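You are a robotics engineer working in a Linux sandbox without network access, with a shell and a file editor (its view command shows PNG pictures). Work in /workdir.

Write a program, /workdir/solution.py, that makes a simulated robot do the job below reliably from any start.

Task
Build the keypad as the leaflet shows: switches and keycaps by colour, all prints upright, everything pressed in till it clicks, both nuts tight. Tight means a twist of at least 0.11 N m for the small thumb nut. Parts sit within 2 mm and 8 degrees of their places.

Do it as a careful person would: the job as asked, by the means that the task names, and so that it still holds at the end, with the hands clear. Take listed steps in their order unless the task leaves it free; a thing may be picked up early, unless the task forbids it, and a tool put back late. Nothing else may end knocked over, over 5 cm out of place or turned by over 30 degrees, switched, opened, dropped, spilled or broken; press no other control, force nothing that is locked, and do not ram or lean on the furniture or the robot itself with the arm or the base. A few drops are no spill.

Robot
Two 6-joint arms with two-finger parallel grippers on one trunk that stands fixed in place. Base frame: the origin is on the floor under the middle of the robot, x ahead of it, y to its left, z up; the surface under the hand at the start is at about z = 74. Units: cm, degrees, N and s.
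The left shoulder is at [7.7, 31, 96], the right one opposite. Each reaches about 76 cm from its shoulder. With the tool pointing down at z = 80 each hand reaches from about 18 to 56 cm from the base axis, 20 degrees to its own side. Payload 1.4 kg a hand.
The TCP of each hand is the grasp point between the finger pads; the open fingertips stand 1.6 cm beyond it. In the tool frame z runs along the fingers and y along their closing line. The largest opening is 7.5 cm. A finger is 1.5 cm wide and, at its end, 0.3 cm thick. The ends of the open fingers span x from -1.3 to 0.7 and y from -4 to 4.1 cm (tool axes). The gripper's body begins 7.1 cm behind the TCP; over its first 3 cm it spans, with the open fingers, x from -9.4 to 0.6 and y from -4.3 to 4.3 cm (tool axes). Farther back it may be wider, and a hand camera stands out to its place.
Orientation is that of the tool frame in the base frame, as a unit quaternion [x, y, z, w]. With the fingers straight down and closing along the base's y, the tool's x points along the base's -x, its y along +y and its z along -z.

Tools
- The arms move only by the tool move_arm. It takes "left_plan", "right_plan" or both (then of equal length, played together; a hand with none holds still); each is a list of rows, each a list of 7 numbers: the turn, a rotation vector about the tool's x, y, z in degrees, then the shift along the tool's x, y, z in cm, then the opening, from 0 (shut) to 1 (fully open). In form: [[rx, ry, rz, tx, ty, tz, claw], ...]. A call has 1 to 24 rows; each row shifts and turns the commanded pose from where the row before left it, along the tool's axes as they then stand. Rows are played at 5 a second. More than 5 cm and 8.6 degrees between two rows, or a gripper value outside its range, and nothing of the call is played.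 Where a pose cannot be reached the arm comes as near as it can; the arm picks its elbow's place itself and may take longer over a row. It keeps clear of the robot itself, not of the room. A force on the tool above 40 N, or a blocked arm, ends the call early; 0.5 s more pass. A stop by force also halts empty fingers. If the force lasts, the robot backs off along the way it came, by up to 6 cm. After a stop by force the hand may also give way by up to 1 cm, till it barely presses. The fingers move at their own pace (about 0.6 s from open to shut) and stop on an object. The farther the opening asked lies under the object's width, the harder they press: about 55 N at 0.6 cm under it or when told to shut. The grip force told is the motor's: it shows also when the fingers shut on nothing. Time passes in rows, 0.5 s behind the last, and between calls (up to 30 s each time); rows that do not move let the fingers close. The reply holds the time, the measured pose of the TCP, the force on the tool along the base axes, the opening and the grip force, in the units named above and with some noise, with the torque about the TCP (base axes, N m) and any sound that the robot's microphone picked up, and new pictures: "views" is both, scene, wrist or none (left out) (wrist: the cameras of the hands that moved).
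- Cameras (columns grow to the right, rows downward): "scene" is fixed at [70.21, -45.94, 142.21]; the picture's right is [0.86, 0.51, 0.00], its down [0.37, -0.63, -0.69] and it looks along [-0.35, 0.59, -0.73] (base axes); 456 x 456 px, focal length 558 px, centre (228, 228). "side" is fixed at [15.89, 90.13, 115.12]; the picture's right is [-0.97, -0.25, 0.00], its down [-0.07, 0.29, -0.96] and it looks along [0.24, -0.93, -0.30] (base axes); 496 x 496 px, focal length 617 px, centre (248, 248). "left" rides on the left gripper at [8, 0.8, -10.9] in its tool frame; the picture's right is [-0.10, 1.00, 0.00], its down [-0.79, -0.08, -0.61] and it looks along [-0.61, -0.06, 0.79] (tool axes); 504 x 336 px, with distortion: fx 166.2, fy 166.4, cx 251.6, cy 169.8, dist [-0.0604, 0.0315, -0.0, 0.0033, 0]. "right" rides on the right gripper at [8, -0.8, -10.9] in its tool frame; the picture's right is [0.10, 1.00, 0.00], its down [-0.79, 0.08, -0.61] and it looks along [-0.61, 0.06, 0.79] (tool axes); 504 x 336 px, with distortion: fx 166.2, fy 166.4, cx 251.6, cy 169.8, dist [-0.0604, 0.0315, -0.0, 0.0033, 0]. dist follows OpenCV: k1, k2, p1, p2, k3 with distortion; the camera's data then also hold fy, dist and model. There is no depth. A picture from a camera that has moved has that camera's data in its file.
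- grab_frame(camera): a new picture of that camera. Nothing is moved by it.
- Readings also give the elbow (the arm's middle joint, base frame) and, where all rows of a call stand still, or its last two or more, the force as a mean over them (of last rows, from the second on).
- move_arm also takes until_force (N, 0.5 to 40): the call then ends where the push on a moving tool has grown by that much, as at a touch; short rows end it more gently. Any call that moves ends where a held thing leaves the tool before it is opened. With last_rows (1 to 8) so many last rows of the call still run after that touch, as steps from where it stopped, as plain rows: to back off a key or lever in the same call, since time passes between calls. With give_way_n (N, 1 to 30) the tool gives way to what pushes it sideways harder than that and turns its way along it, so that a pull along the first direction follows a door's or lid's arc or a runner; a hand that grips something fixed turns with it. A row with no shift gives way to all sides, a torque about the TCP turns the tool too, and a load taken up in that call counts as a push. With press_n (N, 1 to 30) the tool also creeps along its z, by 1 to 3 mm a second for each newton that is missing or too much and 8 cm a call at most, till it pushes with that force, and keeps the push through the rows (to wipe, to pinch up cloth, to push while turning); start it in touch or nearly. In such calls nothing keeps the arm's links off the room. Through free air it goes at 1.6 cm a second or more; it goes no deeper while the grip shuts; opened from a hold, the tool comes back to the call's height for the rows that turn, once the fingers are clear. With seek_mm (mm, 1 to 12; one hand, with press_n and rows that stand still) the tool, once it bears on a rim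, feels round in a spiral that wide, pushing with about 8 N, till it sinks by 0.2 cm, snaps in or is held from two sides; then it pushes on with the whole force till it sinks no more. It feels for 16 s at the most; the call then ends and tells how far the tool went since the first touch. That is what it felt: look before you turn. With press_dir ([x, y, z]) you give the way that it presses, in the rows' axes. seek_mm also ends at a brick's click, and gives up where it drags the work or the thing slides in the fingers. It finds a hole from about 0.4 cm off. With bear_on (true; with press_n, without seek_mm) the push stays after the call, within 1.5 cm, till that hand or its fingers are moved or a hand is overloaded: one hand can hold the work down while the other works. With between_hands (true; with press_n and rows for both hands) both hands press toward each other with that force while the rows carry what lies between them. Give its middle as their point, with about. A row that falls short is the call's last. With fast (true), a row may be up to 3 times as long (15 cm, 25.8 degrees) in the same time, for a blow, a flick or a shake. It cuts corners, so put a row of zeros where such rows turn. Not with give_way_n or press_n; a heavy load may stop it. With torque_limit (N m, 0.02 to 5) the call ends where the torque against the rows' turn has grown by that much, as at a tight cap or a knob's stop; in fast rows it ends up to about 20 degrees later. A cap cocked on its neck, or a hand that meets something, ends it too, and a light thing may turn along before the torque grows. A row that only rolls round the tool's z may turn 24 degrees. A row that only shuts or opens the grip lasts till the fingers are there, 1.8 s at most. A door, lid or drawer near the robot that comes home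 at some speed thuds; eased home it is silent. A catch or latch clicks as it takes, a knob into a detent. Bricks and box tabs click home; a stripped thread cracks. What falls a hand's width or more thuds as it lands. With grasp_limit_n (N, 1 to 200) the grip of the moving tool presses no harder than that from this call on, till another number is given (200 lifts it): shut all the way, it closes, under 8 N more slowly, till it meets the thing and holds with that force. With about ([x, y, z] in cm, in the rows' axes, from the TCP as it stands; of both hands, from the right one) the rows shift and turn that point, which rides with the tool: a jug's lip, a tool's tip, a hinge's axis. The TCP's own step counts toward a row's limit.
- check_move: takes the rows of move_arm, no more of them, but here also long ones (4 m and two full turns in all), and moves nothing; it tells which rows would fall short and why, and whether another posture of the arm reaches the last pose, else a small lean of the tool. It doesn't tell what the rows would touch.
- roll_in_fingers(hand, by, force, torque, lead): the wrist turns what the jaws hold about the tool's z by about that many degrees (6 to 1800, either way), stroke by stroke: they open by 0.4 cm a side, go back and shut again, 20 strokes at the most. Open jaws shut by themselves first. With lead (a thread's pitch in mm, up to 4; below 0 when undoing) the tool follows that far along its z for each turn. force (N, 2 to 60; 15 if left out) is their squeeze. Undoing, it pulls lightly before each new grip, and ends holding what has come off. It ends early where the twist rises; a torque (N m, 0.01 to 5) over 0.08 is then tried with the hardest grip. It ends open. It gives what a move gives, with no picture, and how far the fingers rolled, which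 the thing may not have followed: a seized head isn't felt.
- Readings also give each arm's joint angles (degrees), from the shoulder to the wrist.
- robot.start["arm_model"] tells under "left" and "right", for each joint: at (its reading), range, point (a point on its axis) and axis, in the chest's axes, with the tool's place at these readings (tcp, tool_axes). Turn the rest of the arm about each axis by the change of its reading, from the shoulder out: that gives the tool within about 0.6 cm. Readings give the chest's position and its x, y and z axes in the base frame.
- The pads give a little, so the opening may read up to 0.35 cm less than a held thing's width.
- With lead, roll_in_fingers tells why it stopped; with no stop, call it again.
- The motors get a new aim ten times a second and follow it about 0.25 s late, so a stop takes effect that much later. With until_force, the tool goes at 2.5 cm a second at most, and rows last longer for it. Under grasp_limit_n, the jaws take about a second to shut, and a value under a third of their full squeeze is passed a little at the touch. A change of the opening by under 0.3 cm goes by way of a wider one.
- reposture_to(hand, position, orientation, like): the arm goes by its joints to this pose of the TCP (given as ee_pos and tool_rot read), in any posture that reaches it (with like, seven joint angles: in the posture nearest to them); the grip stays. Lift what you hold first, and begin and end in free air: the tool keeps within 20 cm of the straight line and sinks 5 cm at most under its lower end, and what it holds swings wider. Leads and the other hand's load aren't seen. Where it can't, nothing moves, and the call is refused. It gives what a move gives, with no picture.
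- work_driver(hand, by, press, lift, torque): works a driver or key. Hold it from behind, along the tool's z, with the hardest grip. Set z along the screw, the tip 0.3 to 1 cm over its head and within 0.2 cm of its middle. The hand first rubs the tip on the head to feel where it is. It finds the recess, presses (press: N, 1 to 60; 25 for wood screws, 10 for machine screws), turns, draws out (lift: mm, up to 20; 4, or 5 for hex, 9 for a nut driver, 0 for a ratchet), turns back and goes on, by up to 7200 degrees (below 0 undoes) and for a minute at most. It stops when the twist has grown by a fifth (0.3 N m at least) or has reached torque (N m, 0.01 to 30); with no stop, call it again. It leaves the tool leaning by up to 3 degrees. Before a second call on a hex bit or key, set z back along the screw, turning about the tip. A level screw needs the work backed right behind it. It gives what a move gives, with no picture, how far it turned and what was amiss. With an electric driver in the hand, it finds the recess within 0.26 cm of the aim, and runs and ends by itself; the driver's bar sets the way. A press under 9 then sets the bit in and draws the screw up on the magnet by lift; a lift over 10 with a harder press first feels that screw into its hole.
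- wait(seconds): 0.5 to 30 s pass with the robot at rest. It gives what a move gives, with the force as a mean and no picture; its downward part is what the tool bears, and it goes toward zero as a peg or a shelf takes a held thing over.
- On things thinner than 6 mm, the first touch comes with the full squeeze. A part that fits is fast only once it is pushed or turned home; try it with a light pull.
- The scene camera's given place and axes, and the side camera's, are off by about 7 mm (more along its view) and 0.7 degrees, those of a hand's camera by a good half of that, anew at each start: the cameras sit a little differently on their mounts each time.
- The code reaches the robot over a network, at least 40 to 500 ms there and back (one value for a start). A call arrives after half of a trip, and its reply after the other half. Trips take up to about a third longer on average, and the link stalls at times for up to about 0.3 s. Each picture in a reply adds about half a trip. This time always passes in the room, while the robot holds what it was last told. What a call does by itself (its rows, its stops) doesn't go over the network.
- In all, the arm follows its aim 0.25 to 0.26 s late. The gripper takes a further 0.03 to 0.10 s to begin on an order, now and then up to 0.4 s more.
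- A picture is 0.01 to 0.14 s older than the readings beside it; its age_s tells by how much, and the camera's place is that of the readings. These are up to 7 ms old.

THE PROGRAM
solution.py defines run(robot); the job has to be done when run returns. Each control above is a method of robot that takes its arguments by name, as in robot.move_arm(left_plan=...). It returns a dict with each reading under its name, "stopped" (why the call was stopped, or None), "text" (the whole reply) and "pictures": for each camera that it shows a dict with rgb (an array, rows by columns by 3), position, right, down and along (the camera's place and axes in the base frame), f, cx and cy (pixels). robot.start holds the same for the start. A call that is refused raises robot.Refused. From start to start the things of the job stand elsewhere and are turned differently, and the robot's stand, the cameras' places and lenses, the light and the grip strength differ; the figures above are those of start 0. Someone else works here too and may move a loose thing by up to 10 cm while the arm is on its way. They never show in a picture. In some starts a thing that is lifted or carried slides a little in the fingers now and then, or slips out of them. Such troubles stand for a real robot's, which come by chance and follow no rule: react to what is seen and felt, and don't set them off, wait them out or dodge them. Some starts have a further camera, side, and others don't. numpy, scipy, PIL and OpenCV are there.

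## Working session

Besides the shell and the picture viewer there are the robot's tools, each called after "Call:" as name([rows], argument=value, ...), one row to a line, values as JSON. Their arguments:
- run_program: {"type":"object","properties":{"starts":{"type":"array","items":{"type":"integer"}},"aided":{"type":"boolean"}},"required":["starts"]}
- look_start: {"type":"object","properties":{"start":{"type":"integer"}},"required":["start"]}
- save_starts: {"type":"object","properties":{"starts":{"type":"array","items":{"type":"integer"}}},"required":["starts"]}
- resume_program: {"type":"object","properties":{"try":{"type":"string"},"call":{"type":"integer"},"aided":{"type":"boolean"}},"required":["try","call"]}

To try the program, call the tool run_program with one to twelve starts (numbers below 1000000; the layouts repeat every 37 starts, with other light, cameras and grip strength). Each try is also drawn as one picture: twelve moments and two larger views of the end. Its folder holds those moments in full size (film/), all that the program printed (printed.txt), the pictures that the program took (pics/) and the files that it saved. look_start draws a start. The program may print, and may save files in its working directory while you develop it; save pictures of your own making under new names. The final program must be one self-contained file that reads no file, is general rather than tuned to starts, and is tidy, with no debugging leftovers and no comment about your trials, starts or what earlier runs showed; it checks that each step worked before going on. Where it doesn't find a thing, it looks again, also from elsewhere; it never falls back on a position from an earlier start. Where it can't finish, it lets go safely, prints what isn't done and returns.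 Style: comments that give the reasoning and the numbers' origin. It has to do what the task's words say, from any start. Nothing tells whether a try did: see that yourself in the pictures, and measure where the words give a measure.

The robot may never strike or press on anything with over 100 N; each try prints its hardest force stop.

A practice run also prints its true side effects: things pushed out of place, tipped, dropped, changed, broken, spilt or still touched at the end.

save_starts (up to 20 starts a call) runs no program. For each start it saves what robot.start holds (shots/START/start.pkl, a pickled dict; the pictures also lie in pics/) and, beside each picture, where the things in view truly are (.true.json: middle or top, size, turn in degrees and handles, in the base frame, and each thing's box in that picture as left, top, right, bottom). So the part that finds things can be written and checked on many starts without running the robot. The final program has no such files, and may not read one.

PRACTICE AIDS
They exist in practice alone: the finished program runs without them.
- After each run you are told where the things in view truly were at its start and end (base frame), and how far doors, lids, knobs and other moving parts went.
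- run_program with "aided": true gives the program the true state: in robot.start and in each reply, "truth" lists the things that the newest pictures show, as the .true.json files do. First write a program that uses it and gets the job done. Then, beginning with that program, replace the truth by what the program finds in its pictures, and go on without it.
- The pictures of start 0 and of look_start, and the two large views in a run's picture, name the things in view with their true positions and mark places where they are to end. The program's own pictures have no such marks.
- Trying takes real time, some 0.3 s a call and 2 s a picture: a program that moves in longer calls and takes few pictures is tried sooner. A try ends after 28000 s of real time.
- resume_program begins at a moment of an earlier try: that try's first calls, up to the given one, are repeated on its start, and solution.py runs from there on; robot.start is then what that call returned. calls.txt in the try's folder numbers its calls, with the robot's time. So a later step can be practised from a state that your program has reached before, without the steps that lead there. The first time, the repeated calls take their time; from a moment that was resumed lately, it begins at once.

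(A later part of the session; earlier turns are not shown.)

Call:
run_program(starts=[0,2,4,5,6,7,9,11,12,15], aided=true)

```text
start 0: the program ran to its end; ended at 605 s after 372 calls; force stops 0; side effects: none; picture: runs/022_start0/film.png
truly, at the start (base frame, cm): keypad base middle [35.6, 3.5, 75.7], turned -77.0 degrees; keypad circuit board middle [23.5, 17.3, 76.2], turned 78.0 degrees; switch plate middle [23.2, -5.3, 75.4], turned -102.0 degrees; small thumb nut middle [50.5, 12.2, 74.5], turned -76.0 degrees; black knob middle [50.2, 3.3, 74.7], turned -159.0 degrees; small thumb nut middle [47.2, -12.4, 74.5], turned -85.0 degrees; black knob middle [53.5, -3.5, 74.7], turned 149.0 degrees; blue display module middle [51.1, -17.5, 74.6], turned -109.0 degrees; purple controller module middle [44.6, -3.9, 74.8], turned 80.0 degrees; blue key switch middle [33.4, 24.7, 74.8], turned -91.0 degrees; blue keycap middle [48.8, -4.4, 74.5], turned -114.0 degrees; green key switch middle [39.0, 21.1, 74.8], turned 74.0 degrees; green keycap middle [40.4, -9.4, 74.5], turned -111.0 degrees; yellow key switch middle [53.9, 17.5, 74.8], turned -115.0 degrees; yellow keycap middle [32.1, -14.7, 74.5], turned -105.0 degrees; orange key switch middle [43.0, 11.8, 74.8], turned -71.0 degrees
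truly, at the end (base frame, cm): keypad base middle [35.6, 3.5, 75.7], turned -77.0 degrees; keypad circuit board middle [35.5, 3.5, 76.8], turned -77.0 degrees; switch plate middle [35.5, 3.5, 76.2], turned -77.0 degrees; small thumb nut middle [32.5, 10.4, 77.4], turned 147.0 degrees; black knob middle [35.7, 9.7, 77.7], turned 65.0 degrees; small thumb nut middle [35.8, -4.1, 77.4], turned 165.0 degrees; black knob middle [38.3, -2.0, 77.7], turned -167.0 degrees; blue display module middle [36.5, 6.0, 76.6], turned -77.0 degrees; purple controller module middle [37.5, 1.6, 76.8], turned -78.0 degrees; blue key switch middle [33.0, 7.8, 76.7], turned -167.0 degrees; blue keycap middle [33.0, 7.8, 77.8], turned -75.0 degrees; green key switch middle [33.4, 5.9, 76.7], turned -77.0 degrees; green keycap middle [33.5, 6.0, 77.8], turned -77.0 degrees; yellow key switch middle [53.9, 17.5, 74.8], turned -115.0 degrees; yellow keycap middle [32.1, -14.7, 74.5], turned -105.0 degrees; orange key switch middle [43.0, 11.8, 74.8], turned -71.0 degrees

start 2: the program ran to its end; ended at 87 s after 255 calls; force stops 0; side effects: none; picture: runs/022_start2/film.png
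truly, at the start (base frame, cm): keypad base middle [35.3, 6.0, 75.7], turned -90.0 degrees; keypad circuit board middle [19.6, 17.1, 76.2], turned -89.0 degrees; switch plate middle [43.7, 16.3, 74.2], turned -94.0 degrees; small thumb nut middle [50.9, 26.8, 74.5], turned 78.0 degrees; black knob middle [53.9, 18.8, 74.7], turned -100.0 degrees; small thumb nut middle [52.6, -2.1, 74.5], turned -26.0 degrees; black knob middle [50.0, -13.5, 74.7], turned 55.0 degrees; blue display module middle [42.9, -0.9, 74.6], turned -70.0 degrees; purple controller module middle [54.3, 5.3, 74.8], turned 126.0 degrees; blue key switch middle [36.7, 24.8, 74.8], turned -91.0 degrees; blue keycap middle [47.6, -4.6, 74.5], turned 133.0 degrees; green key switch middle [27.7, 15.8, 74.8], turned 6.0 degrees; green keycap middle [43.3, 4.4, 74.5], turned -109.0 degrees; yellow key switch middle [35.5, 28.8, 74.8], turned -73.0 degrees; yellow keycap middle [29.2, -4.1, 74.5], turned 91.0 degrees; orange key switch middle [28.8, 9.0, 74.8], turned 168.0 degrees
truly, at the end (base frame, cm): keypad base middle [35.3, 6.0, 75.7], turned -90.0 degrees; keypad circuit board middle [19.6, 17.1, 76.2], turned -89.0 degrees; switch plate middle [43.7, 16.3, 74.2], turned -94.0 degrees; small thumb nut middle [50.9, 26.8, 74.5], turned 78.0 degrees; black knob middle [53.9, 18.8, 74.7], turned -100.0 degrees; small thumb nut middle [52.6, -2.1, 74.5], turned -26.0 degrees; black knob middle [50.0, -13.5, 74.7], turned 55.0 degrees; blue display module middle [42.9, -0.9, 74.6], turned -70.0 degrees; purple controller module middle [54.3, 5.3, 74.8], turned 126.0 degrees; blue key switch middle [36.7, 24.8, 74.8], turned -91.0 degrees; blue keycap middle [47.6, -4.6, 74.5], turned 133.0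 degrees; green key switch middle [27.7, 15.8, 74.8], turned 6.0 degrees; green keycap middle [43.3, 4.4, 74.5], turned -109.0 degrees; yellow key switch middle [35.5, 28.8, 74.8], turned -73.0 degrees; yellow keycap middle [29.2, -4.1, 74.5], turned 91.0 degrees; orange key switch middle [28.8, 9.0, 74.8], turned 168.0 degrees
GAVE UP board green
Not finished: the green board would not go in: no hand can bring the board to its place. Still to do: green board, white plate, brass nut, brass nut, navy display, purple controller, blue switch, green switch, yellow switch, orange switch, red switch, white switch, blue cap, green cap, yellow cap, orange cap, red cap, white cap, black knob, black knob

start 4: the program ran to its end; ended at 106 s after 59 calls; force stops 0; side effects: none; picture: runs/022_start4/film.png
truly, at the start (base frame, cm): keypad base middle [41.6, 3.8, 75.7], turned -87.0 degrees; keypad circuit board middle [57.4, 1.6, 76.0], turned 87.0 degrees; switch plate middle [24.7, -10.6, 75.3], turned -91.0 degrees; small thumb nut middle [50.8, 10.9, 74.5], turned -19.0 degrees; black knob middle [61.4, 18.8, 74.7], turned -22.0 degrees; small thumb nut middle [59.7, -14.8, 74.5], turned -49.0 degrees; black knob middle [61.2, 0.6, 74.7], turned -165.0 degrees; blue display module middle [50.4, 0.3, 74.6], turned -96.0 degrees; purple controller module middle [55.0, 5.7, 74.8], turned -177.0 degrees; blue key switch middle [35.9, 25.4, 74.8], turned 163.0 degrees; blue keycap middle [47.6, 6.3, 74.5], turned 114.0 degrees; green key switch middle [34.8, 16.1, 74.8], turned -128.0 degrees; green keycap middle [41.9, -12.1, 74.5], turned -65.0 degrees; yellow key switch middle [49.0, 22.3, 74.8], turned -115.0 degrees; yellow keycap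 middle [33.5, 3.5, 74.5], turned -87.0 degrees; orange key switch middle [35.6, 12.4, 74.8], turned 171.0 degrees
truly, at the end (base frame, cm): keypad base middle [41.6, 3.8, 75.7], turned -87.0 degrees; keypad circuit board middle [57.4, 1.6, 76.0], turned 87.0 degrees; switch plate middle [24.7, -10.6, 75.3], turned -91.0 degrees; small thumb nut middle [50.8, 10.9, 74.5], turned -19.0 degrees; black knob middle [61.4, 18.8, 74.7], turned -22.0 degrees; small thumb nut middle [59.7, -14.8, 74.5], turned -49.0 degrees; black knob middle [61.2, 0.6, 74.7], turned -165.0 degrees; blue display module middle [50.4, 0.3, 74.6], turned -96.0 degrees; purple controller module middle [55.0, 5.7, 74.8], turned -177.0 degrees; blue key switch middle [35.9, 25.4, 74.8], turned 163.0 degrees; blue keycap middle [47.6, 6.3, 74.5], turned 114.0 degrees; green key switch middle [34.8, 16.1, 74.8], turned -128.0 degrees; green keycap middle [41.9, -12.1, 74.5], turned -65.0 degrees; yellow key switch middle [49.0, 22.3, 74.8], turned -115.0 degrees; yellow keycap middle [33.5, 3.5, 74.5], turned -87.0 degrees; orange key switch middle [35.6, 12.4, 74.8], turned 171.0 degrees
GAVE UP board green
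Not finished: the green board would not go in: no hand can bring the board to its place. Still to do: green board, white plate, brass nut, brass nut, navy display, purple controller, blue switch, green switch, yellow switch, orange switch, red switch, white switch, blue cap, green cap, yellow cap, orange cap, red cap, white cap, black knob, black knob

start 5: the program ran to its end; ended at 227 s after 137 calls; force stops 0; side effects: none; picture: runs/022_start5/film.png
truly, at the start (base frame, cm): keypad base middle [52.1, 9.0, 75.7], turned -91.0 degrees; keypad circuit board middle [38.9, 16.5, 76.2], turned -77.0 degrees; switch plate middle [40.9, -8.5, 75.3], turned -178.0 degrees; small thumb nut middle [58.6, 19.6, 74.5], turned 0.0 degrees; black knob middle [46.3, 6.7, 74.7], turned -105.0 degrees; small thumb nut middle [66.1, -11.1, 74.5], turned -99.0 degrees; black knob middle [37.3, -15.5, 74.7], turned -11.0 degrees; blue display module middle [67.4, 22.6, 74.6], turned -56.0 degrees; purple controller module middle [33.6, 28.8, 74.8], turned -21.0 degrees; blue key switch middle [46.4, 14.3, 74.8], turned 129.0 degrees; blue keycap middle [58.9, -0.9, 74.5], turned 65.0 degrees; green key switch middle [47.5, 24.9, 74.8], turned -77.0 degrees; green keycap middle [51.8, -4.6, 74.5], turned 2.0 degrees; yellow key switch middle [62.9, 20.3, 74.8], turned -24.0 degrees; yellow keycap middle [47.0, -2.8, 74.5], turned -169.0 degrees; orange key switch middle [51.6, 24.6, 74.8], turned -69.0 degrees
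truly, at the end (base frame, cm): keypad base middle [59.6, 30.2, 76.3], turned 1.0 degrees; keypad circuit board middle [59.7, 30.2, 77.5], turned 1.0 degrees; switch plate middle [40.3, -8.9, 75.4], turned 143.0 degrees; small thumb nut middle [58.6, 19.6, 74.5], turned 0.0 degrees; black knob middle [38.5, 9.4, 74.7], turned -43.0 degrees; small thumb nut middle [66.1, -11.1, 74.5], turned -99.0 degrees; black knob middle [37.3, -15.5, 74.7], turned -11.0 degrees; blue display module middle [67.6, 22.8, 74.6], turned -76.0 degrees; purple controller module middle [33.6, 28.8, 74.8], turned -21.0 degrees; blue key switch middle [40.0, 14.6, 74.7], turned 129.0 degrees; blue keycap middle [58.9, -0.9, 74.5], turned 65.0 degrees; green key switch middle [47.5, 24.9, 74.8], turned -77.0 degrees; green keycap middle [54.2, -4.2, 74.5], turned -36.0 degrees; yellow key switch middle [64.4, 34.1, 74.8], turned 1.0 degrees; yellow keycap middle [46.1, -8.4, 74.5], turned -174.0 degrees; orange key switch middle [51.6, 24.6, 74.8], turned -69.0 degrees
solution.py:814: RuntimeWarning: invalid value encountered in log
  return np.stack([(r - g) / 2 ** 0.5 / level, (r + g - 2 * b) / 6 ** 0.5 / level, np.log(level / 1.15)], -1)
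GAVE UP board green
Not finished: the green board would not go in: no hand can bring the board to its place. Still to do: green board, white plate, brass nut, brass nut, navy display, purple controller, blue switch, green switch, yellow switch, orange switch, red switch, white switch, blue cap, green cap, yellow cap, orange cap, red cap, white cap, black knob, black knob

start 6: the program ran to its end; ended at 728 s after 448 calls; force stops 0; side effects: cluster card yellow tipped; cluster card yellow was pushed out of place; picture: runs/022_start6/film.png
truly, at the start (base frame, cm): keypad base middle [46.5, -8.2, 75.7], turned -93.0 degrees; keypad circuit board middle [30.4, 3.8, 76.2], turned -82.0 degrees; switch plate middle [57.0, -14.8, 74.2], turned -102.0 degrees; small thumb nut middle [55.5, 6.4, 74.5], turned 151.0 degrees; black knob middle [59.4, 7.6, 74.7], turned -158.0 degrees; small thumb nut middle [54.4, -26.2, 74.5], turned 27.0 degrees; black knob middle [45.4, 3.9, 74.7], turned 113.0 degrees; blue display module middle [61.1, -28.1, 74.6], turned -10.0 degrees; purple controller module middle [55.2, 1.6, 74.8], turned -30.0 degrees; blue key switch middle [48.2, 11.9, 74.8], turned 10.0 degrees; blue keycap middle [62.7, -15.4, 74.5], turned -100.0 degrees; green key switch middle [37.4, -1.4, 74.8], turned 173.0 degrees; green keycap middle [40.2, -11.3, 74.5], turned -109.0 degrees; yellow key switch middle [58.5, 11.5, 74.8], turned -78.0 degrees; yellow keycap middle [46.9, -21.3, 74.5], turned -106.0 degrees; orange key switch middle [40.4, 2.2, 74.8], turned -78.0 degrees
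truly, at the end (base frame, cm): keypad base middle [46.5, -8.1, 75.7], turned -93.0 degrees; keypad circuit board middle [46.4, -8.1, 76.8], turned -93.0 degrees; switch plate middle [46.4, -8.1, 76.2], turned -93.0 degrees; small thumb nut middle [45.4, -0.7, 77.4], turned 125.0 degrees; black knob middle [47.6, -14.2, 77.7], turned 111.0 degrees; small thumb nut middle [44.6, -15.5, 77.4], turned 1.0 degrees; black knob middle [48.2, -2.2, 77.7], turned -99.0 degrees; blue display module middle [48.0, -6.0, 76.6], turned -93.0 degrees; purple controller module middle [47.8, -10.5, 76.9], turned -93.0 degrees; blue key switch middle [45.2, -3.3, 76.7], turned -3.0 degrees; blue keycap middle [45.2, -3.3, 77.8], turned -93.0 degrees; green key switch middle [45.1, -5.2, 76.7], turned -93.0 degrees; green keycap middle [45.1, -5.2, 77.8], turned -93.0 degrees; yellow key switch middle [58.5, 11.5, 74.8], turned -78.0 degrees; yellow keycap middle [46.9, -21.3, 74.5], turned -106.0 degrees; orange key switch middle [40.4, 2.2, 74.8], turned -78.0 degrees

start 7: the program ran to its end; ended at 717 s after 451 calls; force stops 0; side effects: none; picture: runs/022_start7/film.png
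truly, at the start (base frame, cm): keypad base middle [52.2, 10.1, 75.7], turned 176.0 degrees; keypad circuit board middle [30.9, 19.0, 76.2], turned -66.0 degrees; switch plate middle [53.1, -8.6, 75.3], turned 141.0 degrees; small thumb nut middle [62.2, 25.6, 74.5], turned 144.0 degrees; black knob middle [52.5, 1.9, 74.7], turned 50.0 degrees; small thumb nut middle [51.9, -6.6, 74.6], turned 71.0 degrees; black knob middle [59.6, 17.7, 74.7], turned 128.0 degrees; blue display module middle [47.0, -14.3, 74.6], turned 179.0 degrees; purple controller module middle [33.5, 28.0, 74.8], turned -162.0 degrees; blue key switch middle [43.4, 28.3, 74.8], turned -89.0 degrees; blue keycap middle [39.2, -0.7, 74.5], turned -5.0 degrees; green key switch middle [38.5, 18.0, 74.8], turned -108.0 degrees; green keycap middle [46.6, -4.1, 74.5], turned -71.0 degrees; yellow key switch middle [63.8, 18.7, 74.8], turned -49.0 degrees; yellow keycap middle [46.7, 2.2, 74.5], turned -69.0 degrees; orange key switch middle [43.2, 22.3, 74.8], turned -68.0 degrees
truly, at the end (base frame, cm): keypad base middle [52.2, 10.1, 75.7], turned 176.0 degrees; keypad circuit board middle [52.1, 10.1, 76.8], turned 176.0 degrees; switch plate middle [52.1, 10.1, 76.2], turned 176.0 degrees; small thumb nut middle [59.6, 11.1, 77.4], turned 112.0 degrees; black knob middle [46.0, 9.0, 77.7], turned 70.0 degrees; small thumb nut middle [44.9, 12.0, 77.4], turned -26.0 degrees; black knob middle [58.0, 8.2, 77.7], turned 92.0 degrees; blue display module middle [54.2, 8.5, 76.6], turned 176.0 degrees; purple controller module middle [49.7, 8.8, 76.8], turned 176.0 degrees; blue key switch middle [57.0, 11.3, 76.7], turned -93.0 degrees; blue keycap middle [57.0, 11.3, 77.7], turned 177.0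 degrees; green key switch middle [55.1, 11.4, 76.7], turned -94.0 degrees; green keycap middle [53.8, 11.4, 77.4], turned 176.0 degrees; yellow key switch middle [63.8, 18.7, 74.8], turned -49.0 degrees; yellow keycap middle [46.7, 2.2, 74.5], turned -69.0 degrees; orange key switch middle [43.2, 22.3, 74.8], turned -68.0 degrees

start 9: the program ran to its end; ended at 578 s after 446 calls; force stops 1, the hardest at 40 N; side effects: none; picture: runs/022_start9/film.png
truly, at the start (base frame, cm): keypad base middle [46.0, 7.8, 75.7], turned -90.0 degrees; keypad circuit board middle [32.4, 16.5, 76.2], turned 92.0 degrees; switch plate middle [44.3, -9.6, 75.2], turned 153.0 degrees; small thumb nut middle [61.5, 13.1, 74.5], turned 90.0 degrees; black knob middle [52.4, 10.6, 74.7], turned -155.0 degrees; small thumb nut middle [62.0, -6.6, 74.5], turned -4.0 degrees; black knob middle [62.3, 26.8, 74.7], turned -77.0 degrees; blue display module middle [57.6, 20.8, 74.6], turned -174.0 degrees; purple controller module middle [59.6, 7.9, 74.8], turned -19.0 degrees; blue key switch middle [45.8, 30.2, 74.8], turned -49.0 degrees; blue keycap middle [54.1, 2.9, 74.5], turned -100.0 degrees; green key switch middle [40.7, 22.4, 74.8], turned -97.0 degrees; green keycap middle [52.1, -7.7, 74.5], turned -88.0 degrees; yellow key switch middle [56.2, 26.4, 74.8], turned -57.0 degrees; yellow keycap middle [56.3, -5.7, 74.5], turned 64.0 degrees; orange key switch middle [53.7, 15.0, 74.8], turned 120.0 degrees
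truly, at the end (base frame, cm): keypad base middle [46.0, 7.8, 75.7], turned -90.0 degrees; keypad circuit board middle [45.9, 7.8, 76.8], turned -90.0 degrees; switch plate middle [45.9, 7.8, 76.2], turned -90.0 degrees; small thumb nut middle [44.5, 15.2, 77.4], turned 26.0 degrees; black knob middle [47.4, 13.8, 77.7], turned -124.0 degrees; small thumb nut middle [44.4, 0.4, 77.4], turned 56.0 degrees; black knob middle [47.4, 1.8, 77.7], turned -167.0 degrees; blue display module middle [47.4, 10.0, 76.6], turned -91.0 degrees; purple controller module middle [47.4, 5.5, 76.8], turned -91.0 degrees; blue key switch middle [44.4, 12.6, 76.7], turned 180.0 degrees; blue keycap middle [44.4, 12.6, 77.8], turned -87.0 degrees; green key switch middle [44.4, 10.7, 76.7], turned -90.0 degrees; green keycap middle [44.4, 10.7, 77.8], turned -90.0 degrees; yellow key switch middle [56.2, 26.4, 74.8], turned -57.0 degrees; yellow keycap middle [56.3, -5.7, 74.5], turned 64.0 degrees; orange key switch middle [53.7, 15.0, 74.8], turned 120.0 degrees

start 11: the program ran to its end; ended at 109 s after 65 calls; force stops 0; side effects: none; picture: runs/022_start11/film.png
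truly, at the start (base frame, cm): keypad base middle [38.3, 9.2, 75.7], turned -74.0 degrees; keypad circuit board middle [26.3, 10.7, 76.3], turned 102.0 degrees; switch plate middle [30.0, -11.3, 75.2], turned -7.0 degrees; small thumb nut middle [59.1, 14.0, 74.5], turned -169.0 degrees; black knob middle [49.1, 23.8, 74.7], turned 171.0 degrees; small thumb nut middle [52.3, -6.3, 74.5], turned 115.0 degrees; black knob middle [51.8, 16.9, 74.7], turned 38.0 degrees; blue display module middle [53.1, 1.9, 74.6], turned -148.0 degrees; purple controller module middle [49.8, 8.2, 74.8], turned -91.0 degrees; blue key switch middle [38.2, 28.8, 74.8], turned -70.0 degrees; blue keycap middle [42.2, -9.2, 74.5], turned -101.0 degrees; green key switch middle [44.0, 24.9, 74.8], turned -101.0 degrees; green keycap middle [48.3, -4.5, 74.5], turned -61.0 degrees; yellow key switch middle [58.3, 24.1, 74.8], turned -151.0 degrees; yellow keycap middle [36.9, -4.9, 74.5], turned -88.0 degrees; orange key switch middle [43.0, 21.4, 74.8], turned -96.0 degrees
truly, at the end (base frame, cm): keypad base middle [38.3, 9.2, 75.7], turned -74.0 degrees; keypad circuit board middle [26.3, 10.7, 76.3], turned 102.0 degrees; switch plate middle [30.0, -11.3, 75.2], turned -7.0 degrees; small thumb nut middle [59.1, 14.0, 74.5], turned -169.0 degrees; black knob middle [49.1, 23.8, 74.7], turned 171.0 degrees; small thumb nut middle [52.3, -6.3, 74.5], turned 115.0 degrees; black knob middle [51.8, 16.9, 74.7], turned 38.0 degrees; blue display module middle [53.1, 1.9, 74.6], turned -148.0 degrees; purple controller module middle [49.8, 8.2, 74.8], turned -91.0 degrees; blue key switch middle [38.2, 28.8, 74.8], turned -70.0 degrees; blue keycap middle [42.2, -9.2, 74.5], turned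 -101.0 degrees; green key switch middle [44.0, 24.9, 74.8], turned -101.0 degrees; green keycap middle [48.3, -4.5, 74.5], turned -61.0 degrees; yellow key switch middle [58.3, 24.1, 74.8], turned -151.0 degrees; yellow keycap middle [36.9, -4.9, 74.5], turned -88.0 degrees; orange key switch middle [43.0, 21.4, 74.8], turned -96.0 degrees
GAVE UP board green
Not finished: the green board would not go in: no hand can bring the board to its place. Still to do: green board, white plate, brass nut, brass nut, navy display, purple controller, blue switch, green switch, yellow switch, orange switch, red switch, white switch, blue cap, green cap, yellow cap, orange cap, red cap, white cap, black knob, black knob

start 12: the program ran to its end; ended at 137 s after 290 calls; force stops 0; side effects: none; picture: runs/022_start12/film.png
truly, at the start (base frame, cm): keypad base middle [45.1, -6.7, 75.7], turned 178.0 degrees; keypad circuit board middle [27.5, 6.9, 76.2], turned -80.0 degrees; switch plate middle [24.4, -11.8, 75.2], turned 91.0 degrees; small thumb nut middle [47.2, 7.8, 74.5], turned -65.0 degrees; black knob middle [37.2, 8.2, 74.7], turned 24.0 degrees; small thumb nut middle [58.9, -18.8, 74.5], turned 135.0 degrees; black knob middle [54.7, -15.1, 74.7], turned -85.0 degrees; blue display module middle [57.5, 4.6, 74.6], turned 97.0 degrees; purple controller module middle [29.5, 19.1, 74.8], turned -173.0 degrees; blue key switch middle [53.9, 10.1, 74.8], turned -45.0 degrees; blue keycap middle [50.3, -17.2, 74.5], turned -88.0 degrees; green key switch middle [38.7, 2.4, 74.8], turned -107.0 degrees; green keycap middle [42.3, -13.1, 74.5], turned -52.0 degrees; yellow key switch middle [41.4, 7.8, 74.8], turned -105.0 degrees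; yellow keycap middle [33.5, -11.8, 74.5], turned -11.0 degrees; orange key switch middle [48.3, 14.4, 74.8], turned -108.0 degrees
truly, at the end (base frame, cm): keypad base middle [45.1, -6.7, 75.7], turned 178.0 degrees; keypad circuit board middle [45.0, -6.7, 76.8], turned 177.0 degrees; switch plate middle [24.4, -11.8, 75.2], turned 91.0 degrees; small thumb nut middle [47.2, 7.8, 74.5], turned -65.0 degrees; black knob middle [37.2, 8.2, 74.7], turned 24.0 degrees; small thumb nut middle [58.9, -18.8, 74.5], turned 135.0 degrees; black knob middle [54.7, -15.1, 74.7], turned -85.0 degrees; blue display module middle [57.5, 4.6, 74.6], turned 97.0 degrees; purple controller module middle [29.5, 19.1, 74.8], turned -173.0 degrees; blue key switch middle [53.9, 10.1, 74.8], turned -45.0 degrees; blue keycap middle [50.3, -17.2, 74.5], turned -88.0 degrees; green key switch middle [38.7, 2.4, 74.8], turned -107.0 degrees; green keycap middle [42.3, -13.1, 74.5], turned -52.0 degrees; yellow key switch middle [41.4, 7.8, 74.8], turned -105.0 degrees; yellow keycap middle [33.5, -11.8, 74.5], turned -11.0 degrees; orange key switch middle [48.3, 14.4, 74.8], turned -108.0 degrees
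GAVE UP plate white
Not finished: the white plate would not go in: no hand can bring the plate to its place. Still to do: white plate, brass nut, brass nut, navy display, purple controller, blue switch, green switch, yellow switch, orange switch, red switch, white switch, blue cap, green cap, yellow cap, orange cap, red cap, white cap, black knob, black knob

start 15: the program ran to its end; ended at 635 s after 462 calls; force stops 0; side effects: none; picture: runs/022_start15/film.png
truly, at the start (base frame, cm): keypad base middle [41.0, -2.2, 75.7], turned -90.0 degrees; keypad circuit board middle [27.7, 7.4, 76.2], turned -81.0 degrees; switch plate middle [29.3, -12.7, 75.4], turned -96.0 degrees; small thumb nut middle [56.5, 7.9, 74.5], turned -74.0 degrees; black knob middle [23.9, 18.9, 74.7], turned -78.0 degrees; small thumb nut middle [48.0, -16.8, 74.5], turned 115.0 degrees; black knob middle [54.5, -23.8, 74.7], turned -69.0 degrees; blue display module middle [56.1, -8.4, 74.6], turned 72.0 degrees; purple controller module middle [53.5, 2.7, 74.8], turned -84.0 degrees; blue key switch middle [52.5, 15.1, 74.8], turned -92.0 degrees; blue keycap middle [51.5, -5.8, 74.5], turned -174.0 degrees; green key switch middle [37.5, 11.6, 74.8], turned -26.0 degrees; green keycap middle [54.1, -13.8, 74.5], turned -106.0 degrees; yellow key switch middle [51.5, 19.4, 74.8], turned -38.0 degrees; yellow keycap middle [38.0, -14.3, 74.5], turned 73.0 degrees; orange key switch middle [47.5, -2.3, 74.8], turned -116.0 degrees
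truly, at the end (base frame, cm): keypad base middle [41.0, -2.2, 75.7], turned -90.0 degrees; keypad circuit board middle [40.9, -2.2, 76.8], turned -90.0 degrees; switch plate middle [40.9, -2.2, 76.2], turned -90.0 degrees; small thumb nut middle [39.4, 5.2, 77.4], turned -134.0 degrees; black knob middle [42.4, 3.8, 77.7], turned -168.0 degrees; small thumb nut middle [39.5, -9.6, 77.4], turned 55.0 degrees; black knob middle [42.4, -8.2, 77.7], turned -38.0 degrees; blue display module middle [42.4, 0.0, 76.6], turned -90.0 degrees; purple controller module middle [42.4, -4.5, 76.8], turned -90.0 degrees; blue key switch middle [39.4, 2.6, 76.7], turned -90.0 degrees; blue keycap middle [39.4, 2.6, 77.7], turned -90.0 degrees; green key switch middle [39.4, 0.6, 76.7], turned 0.0 degrees; green keycap middle [39.4, 0.6, 77.7], turned -90.0 degrees; yellow key switch middle [51.5, 19.4, 74.8], turned -38.0 degrees; yellow keycap middle [38.0, -14.3, 74.5], turned 73.0 degrees; orange key switch middle [47.5, -2.3, 74.8], turned -116.0 degrees
```

```bash
cd /workdir; cd runs; for s in 2 4 11 12; do echo "=== $s"; grep -v "tap aim" 022_start$s/log.txt | cut -c1-170 | awk '!s[substr($0,1,40)]++' | head -24; grep check_move 022_start$s/texts.txt | cut -c1-420 | awk '!s[substr($0,14,100)]++' | head -3; done
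```

```text
=== 2
mount left 1.00
mount right 1.00
  adopt plate [41.75 16.60 74.07 yaw -92.7 tilt 0.5]
  adopt board [17.50 16.85 75.12 yaw -87.5 tilt 0.3]
  adopt base [33.51 5.95 74.14 yaw -88.7 tilt 0.4]
  adopt knob [48.70 -13.39 74.00 yaw -0.0 tilt 0.0] 0.73
  missing []
PART board [17.63 16.90 75.26 yaw -87.4 tilt 0.5] votes [0.] [n 33 t 53 real 72 cpu 10]
  TROUBLE no hand can bring the board to its place [n 79 t 67 real 98 cpu 12]
GAVE UP board green the green board would not go in: no hand can bring the board to its place
34 53.2 check_move ["left hand would fall short: row 4, 5, 6, 7, 8 (row 4: the arm would meet the robot's body; short by 5.5 cm and 18.0 degrees; no clear posture reaches the last pose from here)"]
38 66.8 check_move ["right hand would fall short: row 4, 5, 6, 7, 8 (row 4: the arm would meet the robot's body; short by 5.2 cm and 6.0 degrees; no clear posture reaches the last pose from here)"]
60 66.8 check_move ["left hand would fall short: row 3, 4, 5, 6, 7, 8 (row 3: the arm would meet the robot's body; short by 1.4 cm and 6.0 degrees; no clear posture reaches the last pose from here)"]
=== 4
mount left 1.00
mount right 1.00
  adopt plate [24.10 -10.85 75.09 yaw -92.1 tilt 4.4]
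  adopt board [57.18 1.23 74.93 yaw 85.1 tilt 6.0]
  adopt base [41.31 3.52 74.04 yaw -87.9 tilt 0.3]
  adopt white cap [45.96 -12.10 74.00 yaw -0.9 tilt 0.0] 0.77
  adopt knob [60.93 0.25 74.00 yaw 0.0 tilt 0.0] 0.66
  missing [('controller', 'purple')]
PART board [57.19 1.09 74.94 yaw 85.6 tilt 6.6] votes [0.] [n 33 t 67 real 70 cpu 11]
  plan board cost 13.73 right 0 39 -3.50 ('via', 'left', 0, 8, -3.5)
  plan board cost 13.84 right 0 39 -3.50 ('via', 'left', 0, 0, -3.5)
  plan board cost 14.08 right 0 39 -3.50 ('via', 'left', 0, 8, 0)
  plan board cost 14.12 right 0 39 -3.50 ('via', 'right', 180, 8, 0)
  TROUBLE no hand can bring the board to its place [n 38 t 67 real 82 cpu 13]
GAVE UP board green the green board would not go in: no hand can bring the board to its place
=== 11
mount left 1.00
mount right 1.00
  adopt plate [29.64 -11.46 75.20 yaw -7.3 tilt 13.2]
  adopt board [26.22 10.75 75.46 yaw 101.7 tilt 14.2]
  adopt base [38.10 9.27 74.19 yaw -74.1 tilt 0.4]
  missing []
PART board [26.64 10.84 75.23 yaw 101.9 tilt 16.5] votes [0.] [n 33 t 67 real 75 cpu 10]
  plan board cost 9.27 left 180 0 -3.50 ('via', 'left', 0, 0, -3.5)
  plan board cost 9.27 right 0 0 -3.50 ('via', 'left', 0, 0, -3.5)
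  plan board cost 9.38 left 180 8 -3.50 ('via', 'left', 0, 0, -3.5)
  plan board cost 9.38 left 180 -8 -3.50 ('via', 'left', 0, 0, -3.5)
  TROUBLE no hand can bring the board to its place [n 41 t 82 real 93 cpu 13]
GAVE UP board green the green board would not go in: no hand can bring the board to its place
34 67.4 check_move ['left hand would fall short: row 4, 5, 6, 7, 8 (row 4: the arm would meet the other arm; short by 1.3 cm and 2.0 degrees; no clear posture reaches the last pose from here; it does with the tool turned by [-8.0, -12.0, -2.0] degrees about the base axes)']
41 81.5 check_move ["right hand would fall short: row 4, 5, 6, 7, 8 (row 4: the arm would meet the robot's body; short by 1.4 cm and 2.0 degrees; no clear posture reaches the last pose from here; it does with the tool turned by [8.0, 13.0, 1.0] degrees about the base axes)"]
=== 12
mount left 0.98
mount right 1.00
  adopt plate [23.64 -12.01 75.20 yaw 92.0 tilt 17.2]
  adopt board [26.41 6.94 75.20 yaw -79.5 tilt 0.8]
  adopt base [44.36 -6.59 74.01 yaw 178.2 tilt 0.6]
  missing [('switch', 'white')]
PART board [26.73 7.00 75.21 yaw -79.5 tilt 0.3] votes [0.] [n 33 t 55 real 67 cpu 10]
  plan board cost 3.06 right 180 0 0 direct
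  lowered 3 [ 0.31 -0.12  0.18] [0.02 0.09 0.09]
  grip 5.47  off [-0.09 -0.04 -0.09] F [-0.8 -1.   0.5]
  in hand  0.76 0.75 132 [ 0.26 -0.24 -0.08] [ 0.05  0.   -0.07]
  pad [44.48 -6.35 74.05 yaw 178.0 tilt 0.1] (0.71, 102) slip [ 0.14 -0.45 -0.18] [ 0.08 -0.1   0.14] [n 47 t 82 real 94 cpu 12]
  in hand  0.82 0.82 142 [-0.14  0.26  0.04] [-0.    0.01 -0.  ]
   press 5 short 0.30 F [ 0.3 -0.5  6.3] 
  IN board right residual tool axes [ 0.01 -0.12 -0.3 ] pad axes [0.01 0.12 0.3 ] [-0.19  0.27 -0.43] [n 53 t 90 real 103 cpu 12]
  level 0.88 [-0.37  0.41  0.09] [-0.02 -0.04 -0.01]
  TRUTH [('keypad circuit board', [0.1, 0.0], 1.8, -1, 0)] base [45.1 -6.7] 178
PART plate [23.87 -11.79 75.02 yaw 91.9 tilt 18.0] votes [0.] [n 58 t 96 real 110 cpu 12]
  TROUBLE no hand can bring the plate to its place [n 106 t 100 real 133 cpu 14]
GAVE UP plate white the white plate would not go in: no hand can bring the plate to its place
59 95.8 check_move ["left hand would fall short: row 4, 5, 6, 7, 8 (row 4: the arm would meet the robot's body; short by 2.9 cm and 3.0 degrees; no clear posture reaches the last pose from here; it does with the tool turned by [4.0, 27.0, -13.0] degrees about the base axes)"]
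61 100.2 check_move ["left hand would fall short: row 4, 5, 6, 7, 8 (row 4: the arm would meet the robot's body; short by 2.9 cm and 3.0 degrees; no clear posture reaches the last pose from here; it does with the tool turned by [4.0, 27.0, -13.0] degrees about the base axes)"]
65 100.2 check_move ["right hand would fall short: row 4, 5, 6, 7, 8 (row 4: the arm would meet the robot's body; short by 1.3 cm and 5.0 degrees; no clear posture reaches the last pose from here; it does with the tool turned by [-23.0, 19.0, 2.0] degrees about the base axes)"]grep: 022_start4/texts.txt: No such file or directory
```

```bash
cd /workdir/runs; cut -c1-170 022_start5/log.txt | head -70
```

```text
mount left 1.00
mount right 1.00
  adopt plate [39.54 -9.26 75.22 yaw -178.9 tilt 11.4]
  adopt board [37.97 16.05 75.12 yaw -78.1 tilt 0.6]
  adopt base [51.02 8.31 74.07 yaw -92.1 tilt 0.5]
  adopt green switch [46.66 24.30 74.00 yaw 13.9 tilt 0.0] 0.79
  adopt green cap [50.62 -5.49 74.00 yaw 2.0 tilt 0.0] 0.74
  adopt knob [35.90 -16.24 74.00 yaw -0.0 tilt 0.0] 0.65
  missing []
PART board [38.18 15.95 75.21 yaw -77.9 tilt 0.0] votes [0.] [n 33 t 63 real 72 cpu 10]
  plan board cost 4.56 left 0 8 0 direct
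  lowered 1 [-0.25 -0.34  0.04] [ 0.09 -0.04  0.02]
  grip 5.48  off [-0.06  0.09 -0.01] F [-0.7  0.2  0.1]
  in hand  0.83 0.83 151 [-0.32 -0.15  0.3 ] [ 0.03 -0.   -0.02]
  !! 45 ['stopped in row 7 (left hand): the held thing left the tool; the commanded pose is now the measured one']
  TROUBLE the left arm was stopped on its way [n 45 t 90 real 96 cpu 11]
  search board green [42.7  10.53 82.53] 0
  adopt board [37.94 16.77 75.21 yaw -75.5 tilt 0.6]
PART board [37.94 16.77 75.21 yaw -75.5 tilt 0.6] votes [0.] [n 52 t 98 real 106 cpu 12]
  plan board cost 4.82 left 0 8 0 direct
  lowered 0 [ 0.   -0.    0.02] [ 0.09  0.03 -0.02]
  grip 5.48  off [0.01 0.1  0.02] F [-0.1  0.   0.8]
  in hand  0.86 0.85 156 [ 0.12  0.2  -0.07] [ 0.01 -0.01 -0.03]
  pad [51.32 8.27 74.03 yaw -92.3 tilt 0.1] (0.65, 93) slip [ 0.16 -0.07  0.09] [0.05 0.04 0.01] [n 63 t 115 real 125 cpu 14]
  in hand  0.85 0.85 155 [ 0.41 -0.02  0.03] [ 0.    0.   -0.03]
   tap aim [0. 0.] at [-0.05  0.04 -0.2 ] rot [ 0.   -0.   -0.12] F 1.80 
   tap aim [ 0.03 -0.02] at [ 0.04  0.08 -0.62] rot [0.01 0.18 0.03] F 0.20 
   press 5 short 0.12 F [-1.4  0.4  3.4] 
  IN board left residual tool axes [ 0.02 -0.04 -0.13] pad axes [-0.04 -0.04  0.12] [-0.06  0.27  0.03] [n 70 t 127 real 136 cpu 14]
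  level 0.78 [-0.51 -2.95 -0.18] [-0.08 -0.02  0.11]
  TROUBLE the board does not lie flat on its studs [n 74 t 132 real 142 cpu 14]
PART board [51.24 8.28 75.92 yaw -92.1 tilt 2.9] votes [0.] [n 75 t 134 real 143 cpu 14]
  plan board cost 4.61 left 0 8 0 direct
  lowered 2 [ 0.07  0.23 -0.08] [-0.15  0.07 -0.09]
  grip 5.56  off [ 0.08 -0.16  0.07] F [ 2.3 -1.8  2.3]
  in hand  0.87 0.85 161 [-0.06  0.23  0.07] [-0.02 -0.01  0.06]
  pad [51.33 8.29 74.03 yaw -91.9 tilt 0.2] (0.0, 0) slip [0.06 0.31 0.1 ] [-0.1   0.05 -0.15] [n 88 t 150 real 161 cpu 15]
  TROUBLE the keypad is not where it was [n 88 t 150 real 161 cpu 15]
  set down [49.95 8.47 75.62 yaw -92.6 tilt 2.8] [n 92 t 157 real 169 cpu 16]
  search base None [51.33  8.29 74.03] 0
  adopt base None
  search base None [42.7  10.53 82.53] 0
  adopt base [42.20 -16.16 74.00 yaw 5.4 tilt 0.0]
PART board [49.90 8.36 75.92 yaw -92.7 tilt 0.7] votes [0.] [n 107 t 178 real 192 cpu 18]
  plan board cost 9.46 left 0 32 -3.50 direct
  lowered 4 [ 0.19  0.03 -0.04] [-0.09  0.04  0.13]
  grip 5.56  off [-0.02 -0.1  -0.12] F [ 1.7 -0.9  0.4]
  in hand  0.71 0.55 138 [0.09 0.55 0.09] [-0.31 -0.    0.2 ]
  pad [42.20 -16.16 74.00 yaw 5.4 tilt 0.0] (0.11, 16) slip [0. 0. 0.] [0. 0. 0.] [n 122 t 200 real 216 cpu 20]
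  TROUBLE the keypad is not where it was [n 122 t 200 real 216 cpu 20]
  set down [59.42 29.35 76.12 yaw 0.5 tilt 4.6] [n 126 t 207 real 226 cpu 20]
  search base None [ 42.2  -16.16  74.  ] 0
  adopt base [63.51 -21.06 73.88 yaw -90.8 tilt 0.7]
PART board [59.42 29.35 74.00 yaw 0.5 tilt 0.0] votes [0.] [n 136 t 222 real 242 cpu 21]
  TROUBLE no hand can bring the board to its place [n 136 t 222 real 242 cpu 22]
GAVE UP board green the green board would not go in: no hand can bring the board to its place
```

```bash
cd /workdir/runs; sed -n '/PART nut/,$p' 022_start0/log.txt | grep -v "lowered\|identify\|plan \|PART" | cut -c1-150 | sed 's/rot \[.*\] F/F/; s/slip .*//' | head -120
```

```text
  grip 1.50  off [ 0.01 -0.2  -0.07] F [0.6 0.9 1.4]
  in hand  0.95 0.60 18 [-0.06 -0.17  0.  ] [-0.03 -0.01  0.01]
  pad [35.81 3.69 74.05 yaw -77.2 tilt 0.1] (0.94, 130) 
  in hand  0.58 0.53 11 [-0.01 -0.02  0.  ] [-0.02 -0.    0.01]
   tap aim [0. 0.] at [-0.07 -0.02 -0.6 ] F 1.50 
   press 5 short -0.21 F [-1.8  0.7  3.9] 
  IN nut left residual tool axes [-0.01 -0.    0.21] pad axes [ 0.01 -0.   -0.21] [0.34 0.43 0.14] [n 101 t 184 real 197 cpu 16]
  TRUTH [('small thumb nut', [-7.4, -1.5], 2.9, -136, 0)] base [35.6  3.5] -77
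  grip 1.43  off [ 0.03 -0.04 -0.03] F [-0.3 -0.2  0.3]
  in hand  0.94 0.83 17 [ 0.01 -0.01  0.  ] [-0.09  0.    0.01]
  pad [35.74 3.67 74.04 yaw -77.1 tilt 0.1] (0.95, 296) 
  in hand  0.78 0.80 14 [ 0.17 -0.04 -0.  ] [0.02 0.01 0.01]
   tap aim [0. 0.] at [-0.05  0.03 -0.53] F 3.00 
   press 5 short -0.13 F [-0.4 -0.7  4.5] 
  IN nut right residual tool axes [-0.01 -0.08  0.13] pad axes [ 0.06 -0.07 -0.13] [-0.37  0.33 -0.04] [n 122 t 219 real 240 cpu 19]
  TRUTH [('small thumb nut', [7.5, -1.5], 2.9, -118, 0)] base [35.6  3.5] -77
  grip 3.88  off [ 0.01 -0.02 -0.05] F [ 0.2  0.5 -0.3]
  in hand  0.95 0.74 38 [-0.15 -0.54 -0.16] [ 0.02 -0.02 -0.01]
  pad [35.73 3.62 74.04 yaw -77.0 tilt 0.1] (0.94, 315) 
  in hand  0.75 0.41 30 [ 0.24 -0.49  0.3 ] [ 0.01  0.02 -0.01]
   tap aim [0. 0.] at [ 0.13 -0.04 -0.  ] F 3.10 
   tap aim [0. 0.] at [ 0.12 -0.09 -0.01] F 2.10 
   tap aim [-0.02  0.  ] at [-0.    0.02  0.03] F 2.10 
   tap aim [-0.02 -0.02] at [ 0.02 -0.1   0.05] F 3.00 
   tap aim [-0.05  0.03] at [ 0.05 -0.07  0.01] F 3.10 
   tap aim [-0.05  0.03] at [ 0.05 -0.1   0.03] F 2.60 
   tap aim [-0.05  0.03] at [ 0.15 -0.01 -0.  ] F 2.40 
   tap aim [-0.05  0.03] at [-0.07 -0.11  0.03] F 3.10 
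   tap aim [-0.05  0.05] at [-0.01 -0.03  0.05] F 3.60 
   tap aim [-0.02  0.08] at [ 0.05 -0.04  0.03] F 4.30 
   tap aim [-0.05  0.08] at [0.22 0.21 0.01] F 2.70 
   tap aim [-0.05  0.08] at [ 0.03 -0.    0.01] F 3.10 
  pad [35.74 3.63 74.04 yaw -77.4 tilt 0.1] (0.86, 179) 
  in hand  0.97 1.00 39 [ 0.09 -0.63  0.53] [-0.01  0.02 -0.02]
  pad [35.72 3.64 74.04 yaw -77.2 tilt 0.1] (0.96, 320) 
  in hand  1.00 0.54 40 [ 0.19 -0.16 -0.56] [ 0.   -0.    0.01]
   tap aim [-0.05  0.08] at [0.06 0.1  0.08] F 2.90 
   tap aim [-0.08  0.05] at [-0.05  0.13  0.06] F 5.30 
   tap aim [-0.1   0.03] at [-0.13 -0.02 -0.3 ] F 0.40 heard: snap
  IN display right residual tool axes [ 0.13  0.01 -0.21] pad axes [-0.01 -0.15  0.2 ] [-0.07  0.57  0.13] [n 167 t 292 real 349 cpu 20]
  TRUTH [('blue display module', [-2.1, 1.5], 2.0, 0, 0)] base [35.6  3.5] -77
  grip 1.70  off [-0.13 -0.08 -0.19] F [0.5 0.9 0.4]
  in hand  0.84 0.89 37 [-0.18 -0.21  1.08] [ 0.02 -0.03 -0.01]
  set down [30.02 -4.87 73.99 yaw -0.2 tilt 0.7] [n 193 t 329 real 391 cpu 22]
  grip 1.70  off [-0.12 -0.16 -0.  ] F [-0.9  1.1  0.5]
  in hand  0.81 0.81 38 [ 0.11 -0.35  0.07] [ 0.12  0.03 -0.01]
  pad [35.71 3.62 74.04 yaw -77.4 tilt 0.1] (0.95, 225) 
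  in hand  0.66 0.73 31 [-0.16 -0.24  0.54] [ 0.   -0.02 -0.02]
   tap aim [0. 0.] at [0.2  0.01 0.03] F 5.30 
   tap aim [0. 0.] at [0.21 0.05 0.04] F 4.60 
   tap aim [0. 0.] at [ 0.25 -0.04  0.05] F 2.60 
   tap aim [0. 0.] at [0.08 0.07 0.03] F 3.90 
   tap aim [0. 0.] at [-0.09  0.07 -0.34] F 1.50 
   press 6 short 0.01 F [ 0.5 -0.8  4.6] heard: snap
  IN controller left residual tool axes [ 0.04 -0.04 -0.01] pad axes [-0.04 -0.04  0.01] [ 0.11  0.26 -0.05] [n 218 t 369 real 450 cpu 23]
  TRUTH [('purple controller module', [2.3, 1.5], 2.0, -1, 0)] base [35.6  3.5] -77
  grip 1.43  off [-0.1  -0.08  0.06] F [-0.2  1.6  0.4]
  in hand  0.79 0.59 22 [-0.04  0.19  0.29] [-0.11 -0.01 -0.02]
  pad [35.67 3.67 74.04 yaw -77.1 tilt 0.2] (0.85, 126) 
  in hand  0.67 0.67 18 [-0.05 -0.01  0.51] [-0.01  0.01 -0.  ]
   tap aim [0. 0.] at [-0.03  0.04 -0.48] F 2.70 
   press 6 short -0.10 F [-0.4 -0.5  5.3] 
   press 13 short -0.18 F [ 0.   0.1 11.7] 
   press 22 short -0.27 F [-1.2  0.  19.6] 
  NO CLICK
  IN blue switch left residual tool axes [-0.06 -0.15  0.27] pad axes [ 0.06 -0.15 -0.27] [ 0.37  0.39 -0.31] [n 240 t 402 real 508 cpu 24]
  TRUTH [('blue key switch', [-4.8, -1.6], 2.0, -90, 0)] base [35.6  3.5] -77
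  grip 1.43  off [ 0.04  0.08 -0.06] F [ 0.4  0.  -0.4]
  in hand  0.66 0.59 19 [ 0.12 -0.01  0.2 ] [-0.04  0.01 -0.01]
  pad [35.60 3.74 74.04 yaw -76.9 tilt 0.2] (0.8, 118) 
  in hand  0.66 0.62 19 [-0.12 -0.09  0.62] [-0.02  0.01 -0.01]
   tap aim [0. 0.] at [-0.01  0.01 -0.36] F 1.00 
   press 6 short 0.02 F [-0.6 -0.4  6.8] 
   press 13 short -0.10 F [ 0.3  0.6 13.2] 
   press 22 short -0.20 F [-0.8  0.  22.4] 
  NO CLICK
  IN green switch left residual tool axes [-0.07 -0.13  0.2 ] pad axes [ 0.06 -0.13 -0.2 ] [ 0.22  0.06 -0.16] [n 267 t 441 real 579 cpu 25]
  TRUTH [('green key switch', [-2.9, -1.4], 2.1, 0, 0)] base [35.6  3.5] -77
  grip 1.70  off [ 0.01  0.08 -0.05] F [-1.2 -1.3  0.7]
  in hand  1.00 0.94 16 [0.03 0.03 0.19] [0.11 0.02 0.01]
  pad [35.70 3.74 74.04 yaw -77.0 tilt 0.2] (0.9, 179) 
  in hand  0.76 0.75 13 [-0.23 -0.01  0.14] [-0.   -0.01  0.01]
   tap aim [0. 0.] at [-0.12 -0.11 -0.16] F 1.90 
   press 6 short 0.03 F [0.  0.4 5.3] heard: snap
  IN blue cap right residual tool axes [ 0.14 -0.05 -0.05] pad axes [ 0.05 -0.15  0.03] [-0.04  0.1   0.14] [n 291 t 478 real 640 cpu 27]
  TRUTH [('blue keycap', [-4.7, -1.5], 3.3, 1, 0)] base [35.6  3.5] -77
  grip 1.70  off [-0.1  -0.06 -0.05] F [ 0.1 -0.3  0.4]
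  in hand  1.00 1.00 15 [-0.09  0.01  0.4 ] [ 0.08  0.01 -0.  ]
  pad [35.65 3.66 74.04 yaw -76.9 tilt 0.2] (0.89, 186) 
  in hand  0.87 0.87 13 [-0.04 -0.02  0.13] [ 0.04 -0.01  0.01]
   tap aim [0. 0.] at [0.08 0.19 0.7 ] F 4.90 
   tap aim [0. 0.] at [-0.01 -0.01 -0.18] F 1.60 heard: snap
  IN green cap right residual tool axes [ 0.01  0.01 -0.17] pad axes [ 0.01 -0.01  0.17] [-0.26  0.08  0.06] [n 312 t 509 real 691 cpu 28]
  TRUTH [('green keycap', [-2.8, -1.5], 3.3, 1, 0)] base [35.6  3.5] -77
  grip 1.87  off [ 0.02 -0.16 -0.14] F [-0.5  0.7  0.5]
  in hand  0.96 1.00 26 [-0.03 -0.59  0.  ] [0.13 0.   0.  ]
  pad [35.62 3.66 74.04 yaw -77.1 tilt 0.2] (0.72, 74) 
  in hand  0.89 0.89 24 [ 0.05 -0.45  0.  ] [ 0. -0.  0.]
   tap aim [0. 0.] at [ 0.01  0.03 -0.13] F 2.00 
   tap aim [-0.02 -0.05] at [-0.11  0.06 -0.61] F -0.60 
   press 6 short -0.07 F [-0.5  0.5  4.9] heard: snap
  IN knob left residual tool axes [ 0.01 -0.03  0.06] pad axes [-0.01 -0.03 -0.06] [ 0.53  0.38 -0.07] [n 340 t 553 real 742 cpu 32]
  TRUTH [('black knob', [-6.0, 1.5], 2.9, 142, 0)] base [35.6  3.5] -77
  grip 1.84  off [ 0.07  0.15 -0.17] F [-0.2 -0.2 -0.1]
  in hand  0.87 0.75 26 [ 0.13 -0.28  0.04] [0.27 0.   0.01]
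  pad [35.65 3.74 74.04 yaw -76.9 tilt 0.2] (0.9, 170) 
  in hand  0.83 0.74 25 [ 0.02 -0.07  0.01] [-0.  0.  0.]
   tap aim [0. 0.] at [-0.23  0.01 -0.62] F 0.10 
   press 6 short -0.07 F [ 0.3 -0.3  5.6] heard: snap
  IN knob right residual tool axes [-0.01 -0.11  0.07] pad axes [ 0.06 -0.09 -0.07] [-0.46  0.26  0.1 ] [n 367 t 596 real 792 cpu 35]
  TRUTH [('black knob', [6.0, 1.4], 2.9, -90, 0)] base [35.6  3.5] -77
```

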